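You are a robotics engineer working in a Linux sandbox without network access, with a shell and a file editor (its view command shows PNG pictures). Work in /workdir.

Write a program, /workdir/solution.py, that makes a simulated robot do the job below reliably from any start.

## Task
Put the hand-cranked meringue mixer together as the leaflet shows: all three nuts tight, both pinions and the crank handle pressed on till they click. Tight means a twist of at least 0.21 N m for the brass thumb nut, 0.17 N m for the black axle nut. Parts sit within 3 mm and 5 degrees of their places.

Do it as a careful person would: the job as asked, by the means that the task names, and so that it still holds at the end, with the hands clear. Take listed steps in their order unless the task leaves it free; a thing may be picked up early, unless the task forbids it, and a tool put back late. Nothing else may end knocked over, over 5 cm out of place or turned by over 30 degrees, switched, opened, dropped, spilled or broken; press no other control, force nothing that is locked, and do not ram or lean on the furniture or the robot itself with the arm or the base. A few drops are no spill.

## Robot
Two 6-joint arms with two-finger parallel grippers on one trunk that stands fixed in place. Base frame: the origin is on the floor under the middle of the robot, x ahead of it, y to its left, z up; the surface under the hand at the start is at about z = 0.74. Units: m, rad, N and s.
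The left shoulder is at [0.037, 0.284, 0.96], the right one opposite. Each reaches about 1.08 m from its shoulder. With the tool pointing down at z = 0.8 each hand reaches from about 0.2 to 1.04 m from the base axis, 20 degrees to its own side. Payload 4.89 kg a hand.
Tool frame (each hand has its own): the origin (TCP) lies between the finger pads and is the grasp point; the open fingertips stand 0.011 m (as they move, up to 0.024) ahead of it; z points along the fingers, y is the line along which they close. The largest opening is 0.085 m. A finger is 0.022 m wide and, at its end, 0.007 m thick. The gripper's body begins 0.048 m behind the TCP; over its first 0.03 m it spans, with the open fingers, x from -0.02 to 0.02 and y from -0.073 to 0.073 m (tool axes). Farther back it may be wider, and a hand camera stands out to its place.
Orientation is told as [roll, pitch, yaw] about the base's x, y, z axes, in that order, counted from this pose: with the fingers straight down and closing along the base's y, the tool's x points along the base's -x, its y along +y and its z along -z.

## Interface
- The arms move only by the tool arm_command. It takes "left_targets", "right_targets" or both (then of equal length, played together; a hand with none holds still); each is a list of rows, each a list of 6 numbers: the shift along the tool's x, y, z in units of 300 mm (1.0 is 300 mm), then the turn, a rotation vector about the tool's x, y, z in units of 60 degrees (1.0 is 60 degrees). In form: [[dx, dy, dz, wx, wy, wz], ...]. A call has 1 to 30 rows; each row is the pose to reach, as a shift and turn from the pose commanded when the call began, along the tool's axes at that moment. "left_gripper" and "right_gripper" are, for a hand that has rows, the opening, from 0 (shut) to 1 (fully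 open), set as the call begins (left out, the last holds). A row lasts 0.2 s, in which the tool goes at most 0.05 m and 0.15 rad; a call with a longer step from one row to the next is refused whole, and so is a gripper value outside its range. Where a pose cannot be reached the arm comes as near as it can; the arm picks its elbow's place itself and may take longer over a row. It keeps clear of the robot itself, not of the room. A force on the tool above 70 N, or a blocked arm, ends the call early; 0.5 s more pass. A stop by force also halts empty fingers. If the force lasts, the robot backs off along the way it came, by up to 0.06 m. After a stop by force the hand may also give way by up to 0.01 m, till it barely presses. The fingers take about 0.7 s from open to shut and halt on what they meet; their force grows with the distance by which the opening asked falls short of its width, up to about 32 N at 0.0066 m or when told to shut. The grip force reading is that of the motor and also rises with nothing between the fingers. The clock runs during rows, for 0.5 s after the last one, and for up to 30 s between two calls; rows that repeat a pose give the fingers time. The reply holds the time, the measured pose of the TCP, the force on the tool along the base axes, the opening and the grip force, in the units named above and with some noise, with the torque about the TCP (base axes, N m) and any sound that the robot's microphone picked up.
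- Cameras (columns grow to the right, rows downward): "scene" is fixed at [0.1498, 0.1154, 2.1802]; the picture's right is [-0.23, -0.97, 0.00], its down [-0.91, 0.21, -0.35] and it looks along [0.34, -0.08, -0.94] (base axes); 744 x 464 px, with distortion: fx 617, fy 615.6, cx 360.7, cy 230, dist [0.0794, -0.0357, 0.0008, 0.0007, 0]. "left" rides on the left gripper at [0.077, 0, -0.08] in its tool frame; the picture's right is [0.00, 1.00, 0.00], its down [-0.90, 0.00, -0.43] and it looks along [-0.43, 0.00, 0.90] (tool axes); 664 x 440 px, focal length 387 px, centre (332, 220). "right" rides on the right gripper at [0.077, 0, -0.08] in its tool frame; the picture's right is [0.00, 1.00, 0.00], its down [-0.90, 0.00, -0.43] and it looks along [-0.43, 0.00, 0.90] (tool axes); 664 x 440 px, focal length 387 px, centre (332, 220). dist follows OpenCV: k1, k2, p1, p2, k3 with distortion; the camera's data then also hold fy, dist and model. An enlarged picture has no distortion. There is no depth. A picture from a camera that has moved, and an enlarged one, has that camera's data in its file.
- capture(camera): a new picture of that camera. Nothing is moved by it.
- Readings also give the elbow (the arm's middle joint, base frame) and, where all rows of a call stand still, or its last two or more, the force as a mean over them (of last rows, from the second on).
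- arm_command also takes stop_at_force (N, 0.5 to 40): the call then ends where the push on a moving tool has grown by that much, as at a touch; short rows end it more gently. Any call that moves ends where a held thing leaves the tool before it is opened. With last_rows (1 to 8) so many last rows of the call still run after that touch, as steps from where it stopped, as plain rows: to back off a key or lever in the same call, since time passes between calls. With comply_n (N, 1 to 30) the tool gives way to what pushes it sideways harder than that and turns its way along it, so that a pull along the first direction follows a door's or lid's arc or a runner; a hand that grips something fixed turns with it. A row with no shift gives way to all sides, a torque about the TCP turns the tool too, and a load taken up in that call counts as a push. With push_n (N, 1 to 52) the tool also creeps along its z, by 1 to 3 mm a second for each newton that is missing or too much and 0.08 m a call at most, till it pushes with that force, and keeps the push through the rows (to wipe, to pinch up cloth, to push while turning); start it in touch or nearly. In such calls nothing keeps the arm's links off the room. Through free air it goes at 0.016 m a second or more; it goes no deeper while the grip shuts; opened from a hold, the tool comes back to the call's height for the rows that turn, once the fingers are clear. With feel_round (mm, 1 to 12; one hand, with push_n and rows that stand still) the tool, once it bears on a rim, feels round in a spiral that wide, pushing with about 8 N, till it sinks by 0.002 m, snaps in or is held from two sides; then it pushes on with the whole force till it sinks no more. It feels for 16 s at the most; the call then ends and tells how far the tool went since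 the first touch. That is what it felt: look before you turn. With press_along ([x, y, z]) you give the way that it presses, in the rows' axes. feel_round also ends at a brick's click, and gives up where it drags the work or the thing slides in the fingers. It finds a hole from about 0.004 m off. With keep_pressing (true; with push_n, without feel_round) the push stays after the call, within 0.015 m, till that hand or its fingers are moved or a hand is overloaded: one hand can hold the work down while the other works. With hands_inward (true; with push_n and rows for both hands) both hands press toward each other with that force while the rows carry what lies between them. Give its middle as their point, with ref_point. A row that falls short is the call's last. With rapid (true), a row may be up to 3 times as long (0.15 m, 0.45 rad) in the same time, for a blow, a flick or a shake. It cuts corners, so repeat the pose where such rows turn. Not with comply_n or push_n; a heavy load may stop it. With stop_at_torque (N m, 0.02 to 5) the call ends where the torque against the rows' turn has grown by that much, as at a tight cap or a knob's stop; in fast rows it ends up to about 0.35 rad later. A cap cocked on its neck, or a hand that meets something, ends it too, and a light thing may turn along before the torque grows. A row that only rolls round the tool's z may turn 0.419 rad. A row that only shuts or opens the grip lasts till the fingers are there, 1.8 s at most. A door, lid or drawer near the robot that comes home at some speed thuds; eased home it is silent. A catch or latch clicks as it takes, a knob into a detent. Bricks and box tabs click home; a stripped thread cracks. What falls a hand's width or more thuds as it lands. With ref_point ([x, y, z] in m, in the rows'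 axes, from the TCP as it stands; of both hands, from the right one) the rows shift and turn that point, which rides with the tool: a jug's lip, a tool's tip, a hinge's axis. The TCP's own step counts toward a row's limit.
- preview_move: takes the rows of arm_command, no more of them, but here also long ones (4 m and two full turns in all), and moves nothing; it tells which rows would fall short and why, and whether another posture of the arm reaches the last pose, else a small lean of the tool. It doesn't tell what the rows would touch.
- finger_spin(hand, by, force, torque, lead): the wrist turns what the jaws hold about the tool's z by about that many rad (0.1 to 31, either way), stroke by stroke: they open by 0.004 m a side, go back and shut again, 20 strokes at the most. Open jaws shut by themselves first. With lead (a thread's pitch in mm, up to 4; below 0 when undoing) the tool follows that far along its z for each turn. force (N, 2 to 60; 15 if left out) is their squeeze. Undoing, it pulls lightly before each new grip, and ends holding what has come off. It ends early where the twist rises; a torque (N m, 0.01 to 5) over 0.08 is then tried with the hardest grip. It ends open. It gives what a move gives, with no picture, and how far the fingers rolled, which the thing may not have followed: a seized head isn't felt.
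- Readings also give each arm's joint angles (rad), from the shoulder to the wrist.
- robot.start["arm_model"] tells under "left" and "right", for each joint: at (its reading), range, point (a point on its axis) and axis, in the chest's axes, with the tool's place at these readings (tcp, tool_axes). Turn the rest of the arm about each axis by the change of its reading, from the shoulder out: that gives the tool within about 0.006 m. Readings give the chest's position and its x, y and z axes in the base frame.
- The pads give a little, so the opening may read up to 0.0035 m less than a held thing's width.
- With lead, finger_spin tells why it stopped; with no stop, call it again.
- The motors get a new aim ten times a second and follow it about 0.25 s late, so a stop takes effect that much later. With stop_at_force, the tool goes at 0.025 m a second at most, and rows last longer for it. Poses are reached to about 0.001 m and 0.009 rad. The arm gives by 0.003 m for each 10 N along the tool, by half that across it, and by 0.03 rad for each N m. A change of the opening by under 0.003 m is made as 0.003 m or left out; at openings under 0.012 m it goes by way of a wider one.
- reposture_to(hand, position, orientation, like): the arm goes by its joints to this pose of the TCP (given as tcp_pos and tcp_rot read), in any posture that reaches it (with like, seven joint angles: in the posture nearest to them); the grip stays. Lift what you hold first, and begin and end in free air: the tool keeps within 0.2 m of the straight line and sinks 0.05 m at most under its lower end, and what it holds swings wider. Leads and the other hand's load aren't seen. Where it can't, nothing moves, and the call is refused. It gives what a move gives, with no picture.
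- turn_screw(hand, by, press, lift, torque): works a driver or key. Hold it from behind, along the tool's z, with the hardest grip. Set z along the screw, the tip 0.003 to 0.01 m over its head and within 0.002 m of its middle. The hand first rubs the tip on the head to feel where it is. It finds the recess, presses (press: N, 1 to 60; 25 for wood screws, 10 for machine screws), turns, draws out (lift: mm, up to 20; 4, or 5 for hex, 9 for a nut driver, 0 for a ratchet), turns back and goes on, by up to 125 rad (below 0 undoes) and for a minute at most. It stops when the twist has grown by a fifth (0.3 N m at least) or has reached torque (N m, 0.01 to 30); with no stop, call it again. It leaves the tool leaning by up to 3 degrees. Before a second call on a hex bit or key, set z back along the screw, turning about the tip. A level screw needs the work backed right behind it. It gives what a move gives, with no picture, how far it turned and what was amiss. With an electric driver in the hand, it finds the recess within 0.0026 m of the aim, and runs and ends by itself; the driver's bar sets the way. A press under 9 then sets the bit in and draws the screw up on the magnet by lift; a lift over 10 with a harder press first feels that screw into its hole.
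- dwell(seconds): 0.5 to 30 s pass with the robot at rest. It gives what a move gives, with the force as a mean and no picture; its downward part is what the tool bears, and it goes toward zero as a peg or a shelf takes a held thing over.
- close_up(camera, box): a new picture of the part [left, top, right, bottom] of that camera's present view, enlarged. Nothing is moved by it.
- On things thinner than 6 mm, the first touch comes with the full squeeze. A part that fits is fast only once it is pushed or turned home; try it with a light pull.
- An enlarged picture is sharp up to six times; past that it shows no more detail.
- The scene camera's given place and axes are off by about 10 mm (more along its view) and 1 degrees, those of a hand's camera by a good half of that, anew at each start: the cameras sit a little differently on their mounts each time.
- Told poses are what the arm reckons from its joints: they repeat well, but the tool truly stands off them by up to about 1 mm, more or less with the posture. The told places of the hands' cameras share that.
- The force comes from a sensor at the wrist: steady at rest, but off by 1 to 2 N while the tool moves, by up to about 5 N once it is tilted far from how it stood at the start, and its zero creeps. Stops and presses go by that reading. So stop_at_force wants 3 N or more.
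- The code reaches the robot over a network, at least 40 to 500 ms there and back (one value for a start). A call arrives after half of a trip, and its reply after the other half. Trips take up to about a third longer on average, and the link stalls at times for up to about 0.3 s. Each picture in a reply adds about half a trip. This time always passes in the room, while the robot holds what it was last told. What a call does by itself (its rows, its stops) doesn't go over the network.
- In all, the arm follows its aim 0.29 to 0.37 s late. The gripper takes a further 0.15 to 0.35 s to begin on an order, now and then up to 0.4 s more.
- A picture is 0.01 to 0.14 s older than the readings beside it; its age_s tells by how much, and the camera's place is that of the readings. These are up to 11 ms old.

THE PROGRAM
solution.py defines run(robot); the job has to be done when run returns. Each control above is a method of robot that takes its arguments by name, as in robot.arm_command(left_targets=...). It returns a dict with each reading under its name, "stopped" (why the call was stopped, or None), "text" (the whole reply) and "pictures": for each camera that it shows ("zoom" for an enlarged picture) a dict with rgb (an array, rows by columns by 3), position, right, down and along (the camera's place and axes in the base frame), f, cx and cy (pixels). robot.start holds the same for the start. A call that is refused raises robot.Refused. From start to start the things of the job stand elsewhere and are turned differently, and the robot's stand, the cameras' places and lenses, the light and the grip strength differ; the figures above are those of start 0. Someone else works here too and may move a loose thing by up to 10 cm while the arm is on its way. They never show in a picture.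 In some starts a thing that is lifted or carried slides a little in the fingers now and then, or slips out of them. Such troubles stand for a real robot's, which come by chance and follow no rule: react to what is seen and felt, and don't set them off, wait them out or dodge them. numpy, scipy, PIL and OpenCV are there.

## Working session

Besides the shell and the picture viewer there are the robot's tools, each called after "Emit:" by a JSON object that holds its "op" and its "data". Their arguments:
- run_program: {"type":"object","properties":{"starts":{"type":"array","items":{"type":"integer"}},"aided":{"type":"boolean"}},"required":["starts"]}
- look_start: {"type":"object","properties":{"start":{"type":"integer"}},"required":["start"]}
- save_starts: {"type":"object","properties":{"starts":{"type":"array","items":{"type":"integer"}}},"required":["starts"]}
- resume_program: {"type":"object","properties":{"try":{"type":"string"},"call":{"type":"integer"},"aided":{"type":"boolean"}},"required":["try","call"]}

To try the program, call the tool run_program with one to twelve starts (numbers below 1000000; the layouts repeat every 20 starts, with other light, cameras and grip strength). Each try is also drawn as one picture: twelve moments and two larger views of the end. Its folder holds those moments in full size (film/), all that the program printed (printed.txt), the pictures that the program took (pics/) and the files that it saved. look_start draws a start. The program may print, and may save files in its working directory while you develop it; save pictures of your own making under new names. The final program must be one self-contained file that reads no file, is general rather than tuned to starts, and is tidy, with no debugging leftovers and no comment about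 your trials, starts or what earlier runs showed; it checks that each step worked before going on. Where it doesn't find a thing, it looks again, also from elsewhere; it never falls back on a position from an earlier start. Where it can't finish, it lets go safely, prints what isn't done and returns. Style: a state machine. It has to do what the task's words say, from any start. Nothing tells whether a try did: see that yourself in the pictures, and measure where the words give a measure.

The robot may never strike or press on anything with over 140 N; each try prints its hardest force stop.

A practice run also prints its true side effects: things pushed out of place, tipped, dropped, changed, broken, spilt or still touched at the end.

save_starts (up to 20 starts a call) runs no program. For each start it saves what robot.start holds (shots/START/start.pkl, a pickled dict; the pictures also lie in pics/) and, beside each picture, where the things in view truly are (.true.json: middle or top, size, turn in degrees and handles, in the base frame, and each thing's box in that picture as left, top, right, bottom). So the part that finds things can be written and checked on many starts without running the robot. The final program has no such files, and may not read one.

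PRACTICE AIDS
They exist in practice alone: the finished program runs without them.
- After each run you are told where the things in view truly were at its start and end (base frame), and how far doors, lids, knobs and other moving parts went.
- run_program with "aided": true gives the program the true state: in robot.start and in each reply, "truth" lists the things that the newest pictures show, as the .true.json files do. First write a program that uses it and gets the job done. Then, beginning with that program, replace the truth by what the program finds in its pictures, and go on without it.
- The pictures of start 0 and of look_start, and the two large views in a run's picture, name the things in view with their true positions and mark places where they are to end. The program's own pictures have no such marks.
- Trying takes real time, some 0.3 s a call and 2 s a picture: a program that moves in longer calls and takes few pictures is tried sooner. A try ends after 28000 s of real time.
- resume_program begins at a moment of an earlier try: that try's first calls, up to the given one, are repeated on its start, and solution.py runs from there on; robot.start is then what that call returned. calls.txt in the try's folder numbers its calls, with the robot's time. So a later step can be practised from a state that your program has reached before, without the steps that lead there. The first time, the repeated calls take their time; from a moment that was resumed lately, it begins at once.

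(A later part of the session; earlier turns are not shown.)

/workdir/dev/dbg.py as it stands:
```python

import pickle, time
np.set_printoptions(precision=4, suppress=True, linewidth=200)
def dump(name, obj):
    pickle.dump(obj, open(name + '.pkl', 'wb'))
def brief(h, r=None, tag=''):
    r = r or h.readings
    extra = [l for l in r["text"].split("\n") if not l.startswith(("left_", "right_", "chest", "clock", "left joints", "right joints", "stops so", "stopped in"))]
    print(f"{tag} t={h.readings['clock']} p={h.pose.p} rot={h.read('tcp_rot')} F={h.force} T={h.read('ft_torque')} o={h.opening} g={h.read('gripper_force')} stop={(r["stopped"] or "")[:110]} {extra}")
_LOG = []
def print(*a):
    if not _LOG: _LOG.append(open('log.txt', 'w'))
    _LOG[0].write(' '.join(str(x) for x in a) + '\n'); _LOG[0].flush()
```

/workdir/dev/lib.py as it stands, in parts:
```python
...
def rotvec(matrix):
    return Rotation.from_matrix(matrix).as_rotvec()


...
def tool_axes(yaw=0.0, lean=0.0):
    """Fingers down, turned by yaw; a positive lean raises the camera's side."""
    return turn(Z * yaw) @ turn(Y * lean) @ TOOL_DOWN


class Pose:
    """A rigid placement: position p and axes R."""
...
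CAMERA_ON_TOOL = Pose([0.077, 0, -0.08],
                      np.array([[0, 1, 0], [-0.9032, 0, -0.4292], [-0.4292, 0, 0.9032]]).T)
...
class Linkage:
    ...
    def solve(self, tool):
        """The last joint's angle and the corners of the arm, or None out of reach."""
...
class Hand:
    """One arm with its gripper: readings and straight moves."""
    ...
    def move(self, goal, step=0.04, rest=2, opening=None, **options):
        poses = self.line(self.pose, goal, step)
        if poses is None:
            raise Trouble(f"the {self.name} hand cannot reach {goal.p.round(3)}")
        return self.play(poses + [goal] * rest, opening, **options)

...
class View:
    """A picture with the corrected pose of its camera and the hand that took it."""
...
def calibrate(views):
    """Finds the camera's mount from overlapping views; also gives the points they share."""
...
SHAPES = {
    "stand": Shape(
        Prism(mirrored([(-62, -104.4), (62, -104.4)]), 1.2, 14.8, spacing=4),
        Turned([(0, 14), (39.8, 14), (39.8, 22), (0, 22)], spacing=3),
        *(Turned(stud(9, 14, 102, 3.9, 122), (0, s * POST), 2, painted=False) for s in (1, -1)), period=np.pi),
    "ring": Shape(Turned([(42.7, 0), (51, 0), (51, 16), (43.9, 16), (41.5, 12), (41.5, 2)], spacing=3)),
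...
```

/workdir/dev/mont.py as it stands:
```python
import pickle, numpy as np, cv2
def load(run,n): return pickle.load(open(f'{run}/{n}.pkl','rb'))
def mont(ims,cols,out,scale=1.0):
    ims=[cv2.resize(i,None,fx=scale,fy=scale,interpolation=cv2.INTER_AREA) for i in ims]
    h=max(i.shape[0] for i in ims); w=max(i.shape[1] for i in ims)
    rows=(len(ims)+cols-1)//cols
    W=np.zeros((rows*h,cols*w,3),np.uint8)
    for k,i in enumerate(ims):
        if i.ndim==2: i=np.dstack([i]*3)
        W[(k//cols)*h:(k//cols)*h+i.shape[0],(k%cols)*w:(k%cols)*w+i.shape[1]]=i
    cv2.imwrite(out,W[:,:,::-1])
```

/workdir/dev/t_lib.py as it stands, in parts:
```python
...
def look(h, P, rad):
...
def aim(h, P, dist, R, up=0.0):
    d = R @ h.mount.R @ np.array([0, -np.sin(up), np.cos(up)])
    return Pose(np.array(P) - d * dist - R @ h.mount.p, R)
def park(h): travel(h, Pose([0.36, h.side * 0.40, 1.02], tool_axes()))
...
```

```bash
cd /workdir
df -h . | tail -1; ls runs/007_start19/pics | head -6; cat runs/007_start19/pics/$(ls runs/007_start19/pics | grep json | tail -1); grep -n washer v/truth.txt | head -22; head -20 v/truth.txt; cat dev/build.sh
```

```text
/dev/vda        252G  1.7G   80G   3% /
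172_zoom.json
172_zoom.png
174_zoom.json
174_zoom.png
176_zoom.json
176_zoom.png
{"position": [0.3836, 0.0164, 0.9707], "right": [-0.0001, 1.0, -0.0007], "down": [0.5022, 0.0007, 0.8648], "along": [0.8648, -0.0002, -0.5022], "f": 715.1, "cx": 332.9, "cy": 218.2, "age_s": 0.097}17:  washer [0.695, -0.215, 0.759] y 90 t 0 [0.758, 0.761] [0.022, 0.021, 0.003]
34:  washer [0.695, -0.315, 0.759] y 90 t 0 [0.758, 0.761] [0.022, 0.021, 0.003]
51:  washer [0.745, -0.365, 0.759] y 90 t 0 [0.758, 0.761] [0.022, 0.021, 0.003]
68:  washer [0.645, -0.265, 0.759] y 90 t 0 [0.758, 0.761] 
85:  washer [0.624, -0.27, 0.759] y 92 t 0 [0.758, 0.761] 
102:  washer [0.695, -0.265, 0.759] y 90 t 0 [0.758, 0.761] 
119:  washer [0.646, -0.17, 0.759] y 91 t 0 [0.758, 0.761] 
136:  washer [0.695, -0.265, 0.759] y 90 t 0 [0.758, 0.761] 
153:  washer [0.623, -0.27, 0.759] y 90 t 0 [0.758, 0.761] 
170:  washer [0.695, -0.215, 0.759] y 90 t 0 [0.758, 0.761] 
187:  washer [0.646, -0.377, 0.759] y 89 t 0 [0.758, 0.761] 
204:  washer [0.645, -0.265, 0.759] y 90 t 0 [0.758, 0.761] 
221:  washer [0.645, -0.265, 0.759] y 90 t 0 [0.758, 0.761] 
238:  washer [0.74, -0.32, 0.759] y 89 t 0 [0.758, 0.761] 
255:  washer [0.645, -0.265, 0.759] y 90 t 0 [0.758, 0.761] 
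272:  washer [0.695, -0.315, 0.759] y 90 t 0 [0.758, 0.761] 
289:  washer [0.695, -0.215, 0.759] y 90 t 0 [0.758, 0.761] 
306:  washer [0.634, -0.179, 0.759] y 85 t 0 [0.758, 0.761] 
323:  washer [0.695, -0.265, 0.759] y 90 t 0 [0.758, 0.761] 
340:  washer [0.695, -0.215, 0.759] y 90 t 0 [0.758, 0.761] 
--- 0 16
  balloon beat [0.765, -0.245, 0.798] y 90 t 0 [0.749, 0.847] [0.044, 0.044, 0.098]
  balloon beat [0.765, -0.16, 0.798] y 90 t 0 [0.749, 0.847] [0.044, 0.044, 0.098]
  beater stand [0.611, 0.022, 0.801] y -87 t 0 [0.74, 0.862] [0.21, 0.125, 0.122]
  big gear [0.607, -0.372, 0.763] y -147 t 0 [0.749, 0.777] [0.079, 0.079, 0.028]
  black axle n [0.772, -0.43, 0.748] y 165 t 180 [0.74, 0.756] [0.025, 0.025, 0.016]
  bowl ring [0.532, 0.222, 0.757] y 41 t 0 [0.749, 0.765] [0.102, 0.102, 0.016]
  brass thumb  [0.68, -0.262, 0.756] y -36 t 0 [0.749, 0.763] [0.029, 0.029, 0.014]
  brass thumb  [0.735, -0.061, 0.747] y -23 t 0 [0.74, 0.754] [0.029, 0.029, 0.014]
  bridge [0.74, 0.299, 0.786] y -93 t 0 [0.758, 0.814] [0.204, 0.088, 0.056]
  copper bowl [0.583, 0.423, 0.787] y -81 t 0 [0.749, 0.825] [0.122, 0.122, 0.076]
  crank handle [0.696, -0.351, 0.759] y -146 t 84 [0.741, 0.777] [0.023, 0.023, 0.056]
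  drying board [0.659, 0.304, 0.749] y -93 t 0 [0.74, 0.758] [0.28, 0.29, 0.018]
  pinion [0.518, -0.171, 0.751] y 160 t 40 [0.737, 0.765] [0.023, 0.023, 0.013]
  pinion [0.556, -0.219, 0.755] y 102 t 0 [0.749, 0.762] [0.023, 0.023, 0.013]
  spacer [0.572, -0.272, 0.755] y 166 t 0 [0.749, 0.762] [0.021, 0.02, 0.013]
  washer [0.695, -0.215, 0.759] y 90 t 0 [0.758, 0.761] [0.022, 0.021, 0.003]
--- 1 16
  balloon beat [0.553, -0.228, 0.798] y -88 t 0 [0.749, 0.847] [0.044, 0.044, 0.098]
  balloon beat [0.705, -0.253, 0.798] y -119 t 0 [0.749, 0.847] [0.044, 0.044, 0.098]
#!/bin/bash
# build.sh [extra files...]: sections + extras -> solution.py
cd /workdir; cat dev/s[0-9]_*.py "$@" > solution.py; cat dev/s[0-9]_*.py > dev/lib.py; python3 -m py_compile solution.py
```

```bash
cd /workdir; cat > dev/t_col.py <<'E'
D=np.radians
KIND={'balloon beater':'beater','big gear':'gear','black axle nut':'cap nut','bowl ring':'ring','brass thumb nut':'thumb nut','bridge':'bridge','copper bowl':'bowl','crank handle':'handle','pinion':'pinion','spacer':'spacer','washer':'washer','beater stand':'stand'}
def run(robot):
    t0=time.time()
    rd=dict(robot.start)
    L,R=(Hand(robot,n,rd) for n in ('left','right'))
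    T={}
    def note(r):
        for t in r.get('truth') or []: T[(t['name'],tuple(t['centre']))]=t
    note(robot.start)
    out=dict(views=[],pairs=[])
    def cap(h,tag):
        r=robot.capture(camera=h.name); note(r); p=r['pictures'][h.name]
        out['views'].append(dict(hand=h.name,tag=tag,pic=p,opening=h.opening))
        return View(p,CAMERA_ON_TOOL,h.opening)
    park(L); park(R)
    for h in (L,R):
        V=[]
        for yaw, lean, dist, P in [(0,-0.7,0.42,(0.85,0,0.88)),(-0.9,-0.3,0.40,(0.8,0,0.78)),(-1.5,0.0,0.38,(0.74,0,0.78)),(0,0,0.36,(0.78,0,0.78)),(0.9,-0.3,0.38,(0.78,-0.03*h.side,0.78)),(0,-0.35,0.42,(0.82,0,0.8))]:
            g = aim(h, P, dist, tool_axes(yaw*h.side, lean), 0.1)
            if h.linkage.solve(g) is None: print('unreach',yaw,lean); continue
            h.move(g, rest=3); V.append(cap(h,'cal'))
        for x,y in ((0.76,0.34),(0.63,0.18),(0.50,0.36),(0.37,0.20)):
            h.move(Pose([x,y*h.side,1.04],tool_axes()),rest=3); V.append(cap(h,'sur'))
        try:
            h.mount,P=calibrate(V[:6]); out['mount_'+h.name]=(h.mount.p,h.mount.R); out['points_'+h.name]=P
            print('mount',h.name,h.mount.p-CAMERA_ON_TOOL.p,rotvec(h.mount.R@CAMERA_ON_TOOL.R.T),len(P))
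        except Trouble as e: print('CALFAIL',e)
        todo=[t for t in T.values() if t['name'] in KIND and (t['centre'][1]>0.13)==(h is L)]
        for t in sorted(todo,key=lambda t:t['centre'][1]):
            s=SHAPES[KIND[t['name']]]; c=np.array(t['centre']); vs=[]
            try:
                for dx in (0.06,-0.06):
                    h.move(Pose([c[0]+dx,c[1],0.95 if s.reach<0.06 else 1.0],tool_axes()),rest=3)
                    v=look(h,c,s.reach+0.018)
                    vs.append(dict(rgb=v.rgb,f=v.f,centre=v.centre,tool=(v.tool.p,v.tool.R),opening=v.opening))
                out['pairs'].append(dict(hand=h.name,truth=t,views=vs))
            except Trouble as e: print('skip',t['name'],e)
        park(h)
    out['truth']=list(T.values()); out['arm_model']=robot.start['arm_model']; out['readings']={k:v for k,v in rd.items() if k.startswith('chest')}
    dump('col',out); print('real',time.time()-t0,t0,rd['clock'])
E
dev/build.sh dev/dbg.py dev/t_lib.py dev/t_col.py
```

```text
(no output)
```

Emit:
{"op": "run_program", "data": {"starts": [20,21,22,23], "aided": true}}

```text
start 20: the program ran to its end; ended at 171 s after 104 calls; force stops 0; side effects: none; picture: runs/008_start20/film.png
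truly, at the start (base frame, m): beater stand middle [0.611, 0.022, 0.801], turned -87.0 degrees; bowl ring middle [0.532, 0.222, 0.757], turned 41.0 degrees; copper bowl middle [0.583, 0.423, 0.787], turned -81.0 degrees; bridge middle [0.74, 0.299, 0.786], turned -93.0 degrees; balloon beater middle [0.765, -0.16, 0.798], turned 90.0 degrees; balloon beater middle [0.765, -0.245, 0.798], turned 90.0 degrees; spacer middle [0.572, -0.272, 0.755], turned 166.0 degrees; big gear middle [0.607, -0.372, 0.763], turned -147.0 degrees; washer middle [0.695, -0.215, 0.759], turned 90.0 degrees; brass thumb nut middle [0.68, -0.262, 0.756], turned -36.0 degrees; pinion middle [0.518, -0.171, 0.751], turned 160.0 degrees; brass thumb nut middle [0.735, -0.061, 0.747], turned -23.0 degrees; pinion middle [0.556, -0.219, 0.755], turned 102.0 degrees; black axle nut middle [0.772, -0.43, 0.748], turned 165.0 degrees; crank handle middle [0.696, -0.351, 0.759], turned -146.0 degrees; drying board middle [0.659, 0.304, 0.749], turned -93.0 degrees
truly, at the end (base frame, m): beater stand middle [0.611, 0.022, 0.801], turned -87.0 degrees; bowl ring middle [0.532, 0.222, 0.757], turned 41.0 degrees; copper bowl middle [0.583, 0.423, 0.787], turned -81.0 degrees; bridge middle [0.74, 0.299, 0.786], turned -93.0 degrees; balloon beater middle [0.765, -0.16, 0.798], turned 90.0 degrees; balloon beater middle [0.765, -0.245, 0.798], turned 90.0 degrees; spacer middle [0.572, -0.272, 0.755], turned 166.0 degrees; big gear middle [0.607, -0.372, 0.763], turned -147.0 degrees; washer middle [0.695, -0.215, 0.759], turned 90.0 degrees; brass thumb nut middle [0.68, -0.262, 0.756], turned -36.0 degrees; pinion middle [0.518, -0.171, 0.751], turned 160.0 degrees; brass thumb nut middle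 [0.735, -0.061, 0.747], turned -23.0 degrees; pinion middle [0.556, -0.219, 0.755], turned 102.0 degrees; black axle nut middle [0.772, -0.43, 0.748], turned 165.0 degrees; crank handle middle [0.696, -0.351, 0.759], turned -146.0 degrees; drying board middle [0.659, 0.304, 0.749], turned -93.0 degrees

start 21: the program ran to its end; ended at 154 s after 104 calls; force stops 0; side effects: none; picture: runs/008_start21/film.png
truly, at the start (base frame, m): beater stand middle [0.616, -0.068, 0.801], turned -88.0 degrees; bowl ring middle [0.592, 0.135, 0.757], turned 91.0 degrees; copper bowl middle [0.56, 0.342, 0.787], turned 72.0 degrees; bridge middle [0.758, 0.135, 0.785], turned 96.0 degrees; balloon beater middle [0.705, -0.253, 0.798], turned -119.0 degrees; balloon beater middle [0.553, -0.228, 0.798], turned -88.0 degrees; spacer middle [0.751, -0.18, 0.746], turned 63.0 degrees; big gear middle [0.825, -0.389, 0.761], turned 70.0 degrees; washer middle [0.695, -0.315, 0.759], turned 90.0 degrees; brass thumb nut middle [0.518, -0.293, 0.752], turned -147.0 degrees; pinion middle [0.608, -0.283, 0.755], turned -139.0 degrees; brass thumb nut middle [0.545, -0.346, 0.756], turned -174.0 degrees; pinion middle [0.614, -0.342, 0.755], turned -4.0 degrees; black axle nut middle [0.607, -0.474, 0.757], turned 109.0 degrees; crank handle middle [0.735, -0.443, 0.759], turned -36.0 degrees; drying board middle [0.66, 0.211, 0.749], turned -89.0 degrees
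truly, at the end (base frame, m): beater stand middle [0.616, -0.068, 0.801], turned -88.0 degrees; bowl ring middle [0.592, 0.135, 0.757], turned 91.0 degrees; copper bowl middle [0.56, 0.342, 0.787], turned 72.0 degrees; bridge middle [0.758, 0.135, 0.785], turned 96.0 degrees; balloon beater middle [0.705, -0.253, 0.798], turned -119.0 degrees; balloon beater middle [0.553, -0.228, 0.798], turned -88.0 degrees; spacer middle [0.751, -0.18, 0.746], turned 63.0 degrees; big gear middle [0.825, -0.389, 0.761], turned 70.0 degrees; washer middle [0.695, -0.315, 0.759], turned 90.0 degrees; brass thumb nut middle [0.518, -0.293, 0.752], turned -147.0 degrees; pinion middle [0.608, -0.283, 0.755], turned -139.0 degrees; brass thumb nut middle [0.545, -0.346, 0.756], turned -174.0 degrees; pinion middle [0.614, -0.342, 0.755], turned -4.0 degrees; black axle nut middle [0.607, -0.474, 0.757], turned 109.0 degrees; crank handle middle [0.735, -0.443, 0.759], turned -36.0 degrees; drying board middle [0.67, -0.35, 0.761], turned -90.0 degrees

start 22: the program ran to its end; ended at 169 s after 104 calls; force stops 0; side effects: none; picture: runs/008_start22/film.png
truly, at the start (base frame, m): beater stand middle [0.655, -0.12, 0.801], turned -90.0 degrees; bowl ring middle [0.643, 0.065, 0.757], turned -82.0 degrees; copper bowl middle [0.591, 0.264, 0.787], turned -63.0 degrees; bridge middle [0.772, 0.176, 0.786], turned -86.0 degrees; balloon beater middle [0.518, -0.344, 0.759], turned 89.0 degrees; balloon beater middle [0.79, -0.424, 0.798], turned -142.0 degrees; spacer middle [0.858, -0.38, 0.755], turned -17.0 degrees; big gear middle [0.579, -0.499, 0.763], turned -153.0 degrees; washer middle [0.745, -0.365, 0.759], turned 90.0 degrees; brass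 thumb nut middle [0.768, -0.224, 0.747], turned -104.0 degrees; pinion middle [0.837, -0.24, 0.746], turned 177.0 degrees; brass thumb nut middle [0.63, -0.263, 0.756], turned 87.0 degrees; pinion middle [0.708, -0.414, 0.755], turned 148.0 degrees; black axle nut middle [0.874, -0.438, 0.753], turned 144.0 degrees; crank handle middle [0.838, -0.534, 0.759], turned -154.0 degrees; drying board middle [0.691, 0.17, 0.749], turned -86.0 degrees
truly, at the end (base frame, m): beater stand middle [0.655, -0.12, 0.801], turned -90.0 degrees; bowl ring middle [0.643, 0.065, 0.757], turned -82.0 degrees; copper bowl middle [0.591, 0.264, 0.787], turned -63.0 degrees; bridge middle [0.772, 0.176, 0.786], turned -86.0 degrees; balloon beater middle [0.518, -0.344, 0.759], turned 89.0 degrees; balloon beater middle [0.79, -0.424, 0.798], turned -142.0 degrees; spacer middle [0.858, -0.38, 0.755], turned -17.0 degrees; big gear middle [0.579, -0.499, 0.763], turned -153.0 degrees; washer middle [0.745, -0.365, 0.759], turned 90.0 degrees; brass thumb nut middle [0.768, -0.224, 0.747], turned -104.0 degrees; pinion middle [0.837, -0.24, 0.746], turned 177.0 degrees; brass thumb nut middle [0.63, -0.263, 0.756], turned 87.0 degrees; pinion middle [0.708, -0.414, 0.755], turned 148.0 degrees; black axle nut middle [0.874, -0.438, 0.753], turned 144.0 degrees; crank handle middle [0.838, -0.534, 0.759], turned -154.0 degrees

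start 23: the program ran to its end; ended at 171 s after 104 calls; force stops 0; side effects: none; picture: runs/008_start23/film.png
truly, at the start (base frame, m): beater stand middle [0.565, -0.021, 0.801], turned -91.0 degrees; bowl ring middle [0.468, 0.171, 0.756], turned 3.0 degrees; copper bowl middle [0.432, 0.345, 0.784], turned -73.0 degrees; bridge middle [0.721, 0.279, 0.785], turned 0.0 degrees; balloon beater middle [0.687, -0.169, 0.798], turned -93.0 degrees; balloon beater middle [0.589, -0.325, 0.798], turned -123.0 degrees; spacer middle [0.679, -0.108, 0.746], turned -21.0 degrees; big gear middle [0.481, -0.426, 0.763], turned -106.0 degrees; washer middle [0.645, -0.265, 0.759], turned 90.0 degrees; brass thumb nut middle [0.578, -0.231, 0.756], turned 41.0 degrees; pinion middle [0.467, -0.166, 0.751], turned -119.0 degrees; brass thumb nut middle [0.49, -0.287, 0.756], turned 14.0 degrees; pinion middle [0.654, -0.323, 0.755], turned -56.0 degrees; black axle nut middle [0.773, -0.437, 0.753], turned 45.0 degrees; crank handle middle [0.654, -0.47, 0.75], turned -83.0 degrees; drying board middle [0.62, -0.3, 0.761], turned -90.0 degrees
truly, at the end (base frame, m): beater stand middle [0.565, -0.021, 0.801], turned -91.0 degrees; bowl ring middle [0.468, 0.171, 0.756], turned 3.0 degrees; copper bowl middle [0.432, 0.345, 0.784], turned -73.0 degrees; bridge middle [0.721, 0.279, 0.785], turned 0.0 degrees; balloon beater middle [0.687, -0.169, 0.798], turned -93.0 degrees; balloon beater middle [0.589, -0.325, 0.798], turned -123.0 degrees; spacer middle [0.679, -0.108, 0.746], turned -21.0 degrees; big gear middle [0.481, -0.426, 0.763], turned -106.0 degrees; washer middle [0.645, -0.265, 0.759], turned 90.0 degrees; brass thumb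 nut middle [0.578, -0.231, 0.756], turned 41.0 degrees; pinion middle [0.467, -0.166, 0.751], turned -119.0 degrees; brass thumb nut middle [0.49, -0.287, 0.756], turned 14.0 degrees; pinion middle [0.654, -0.323, 0.755], turned -56.0 degrees; black axle nut middle [0.773, -0.437, 0.753], turned 45.0 degrees; crank handle middle [0.654, -0.47, 0.75], turned -83.0 degrees; drying board middle [0.6, 0.28, 0.749], turned -87.0 degrees
```

```bash
cd /workdir; tail -n 5 runs/*start2[0-3]/log.txt
```

```text
==> runs/008_start20/log.txt <==
mount left [-0.0039  0.0019  0.003 ] [ 0.0052 -0.0011  0.0112] 1212
mount right [-0.0015 -0.0019  0.0029] [ 0.008   0.0049 -0.0006] 1271
real 145.67620611190796 1798803437.3638046 170.4

==> runs/008_start21/log.txt <==
mount left [-0.0057 -0.0078 -0.0013] [ 0.0089  0.0034 -0.0101] 2740
mount right [ 0.0016 -0.003   0.0007] [-0.0009 -0.0129  0.003 ] 1298
real 136.52378177642822 1798803436.5003638 154.4

==> runs/008_start22/log.txt <==
mount left [ 0.0002 -0.0013 -0.0086] [-0.0023  0.0081 -0.0085] 857
mount right [ 0.0032  0.0051 -0.0005] [-0.002  -0.0065 -0.0042] 1531
real 144.5146083831787 1798803437.6997945 168.9

==> runs/008_start23/log.txt <==
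mount left [ 0.0008 -0.0037  0.0007] [-0.0039 -0.008   0.0048] 1486
mount right [0.0015 0.0046 0.0004] [ 0.0002 -0.0026  0.0035] 1058
real 146.15350914001465 1798803437.182993 171.1
```

```bash
cd /workdir; cat > dev/col.py <<'E'
import sys,glob,pickle; sys.path.insert(0,'/workdir/dev')
from lib import *
from mont import mont
np.set_printoptions(precision=4, suppress=True, linewidth=200)
KIND={'balloon beater':'beater','big gear':'gear','black axle nut':'cap nut','bowl ring':'ring','brass thumb nut':'thumb nut','bridge':'bridge','copper bowl':'bowl','crank handle':'handle','pinion':'pinion','spacer':'spacer','washer':'washer','beater stand':'stand'}
def starts(): return sorted(int(p.split('start')[1].split('/')[0]) for p in glob.glob('/workdir/runs/*/col.pkl'))
def mk(d,mount):
    v=View.__new__(View); v.tool=Pose(*d['tool']); v.camera=v.tool@mount; v.rgb=d['rgb']; v.opening=d['opening']; v.f=d['f']; v.centre=d['centre']; v.size=np.array(v.rgb.shape[1::-1]); return v
def load(s):
    d=pickle.load(open(glob.glob(f'/workdir/runs/*_start{s}/col.pkl')[-1],'rb'))
    d['mount']={h:Pose(*d['mount_'+h]) for h in ('left','right')}
    d['V']={h:[View(v['pic'],d['mount'][h],v['opening']) for v in d['views'] if v['hand']==h] for h in ('left','right')}
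    for p in d['pairs']: p['V']=[mk(v,d['mount'][p['hand']]) for v in p['views']]; p['kind']=KIND[p['truth']['name']]
    return d
E
python3 -c "
import sys; sys.path.insert(0,'dev')
from col import *
d=load(23)
mont([v.rgb[::-1,::-1] for v in d['V']['right'][:10]]+[v.rgb[::-1,::-1] for v in d['V']['left'][7:9]],3,'v/a.png',0.75)
"
```

```text
(no output)
```

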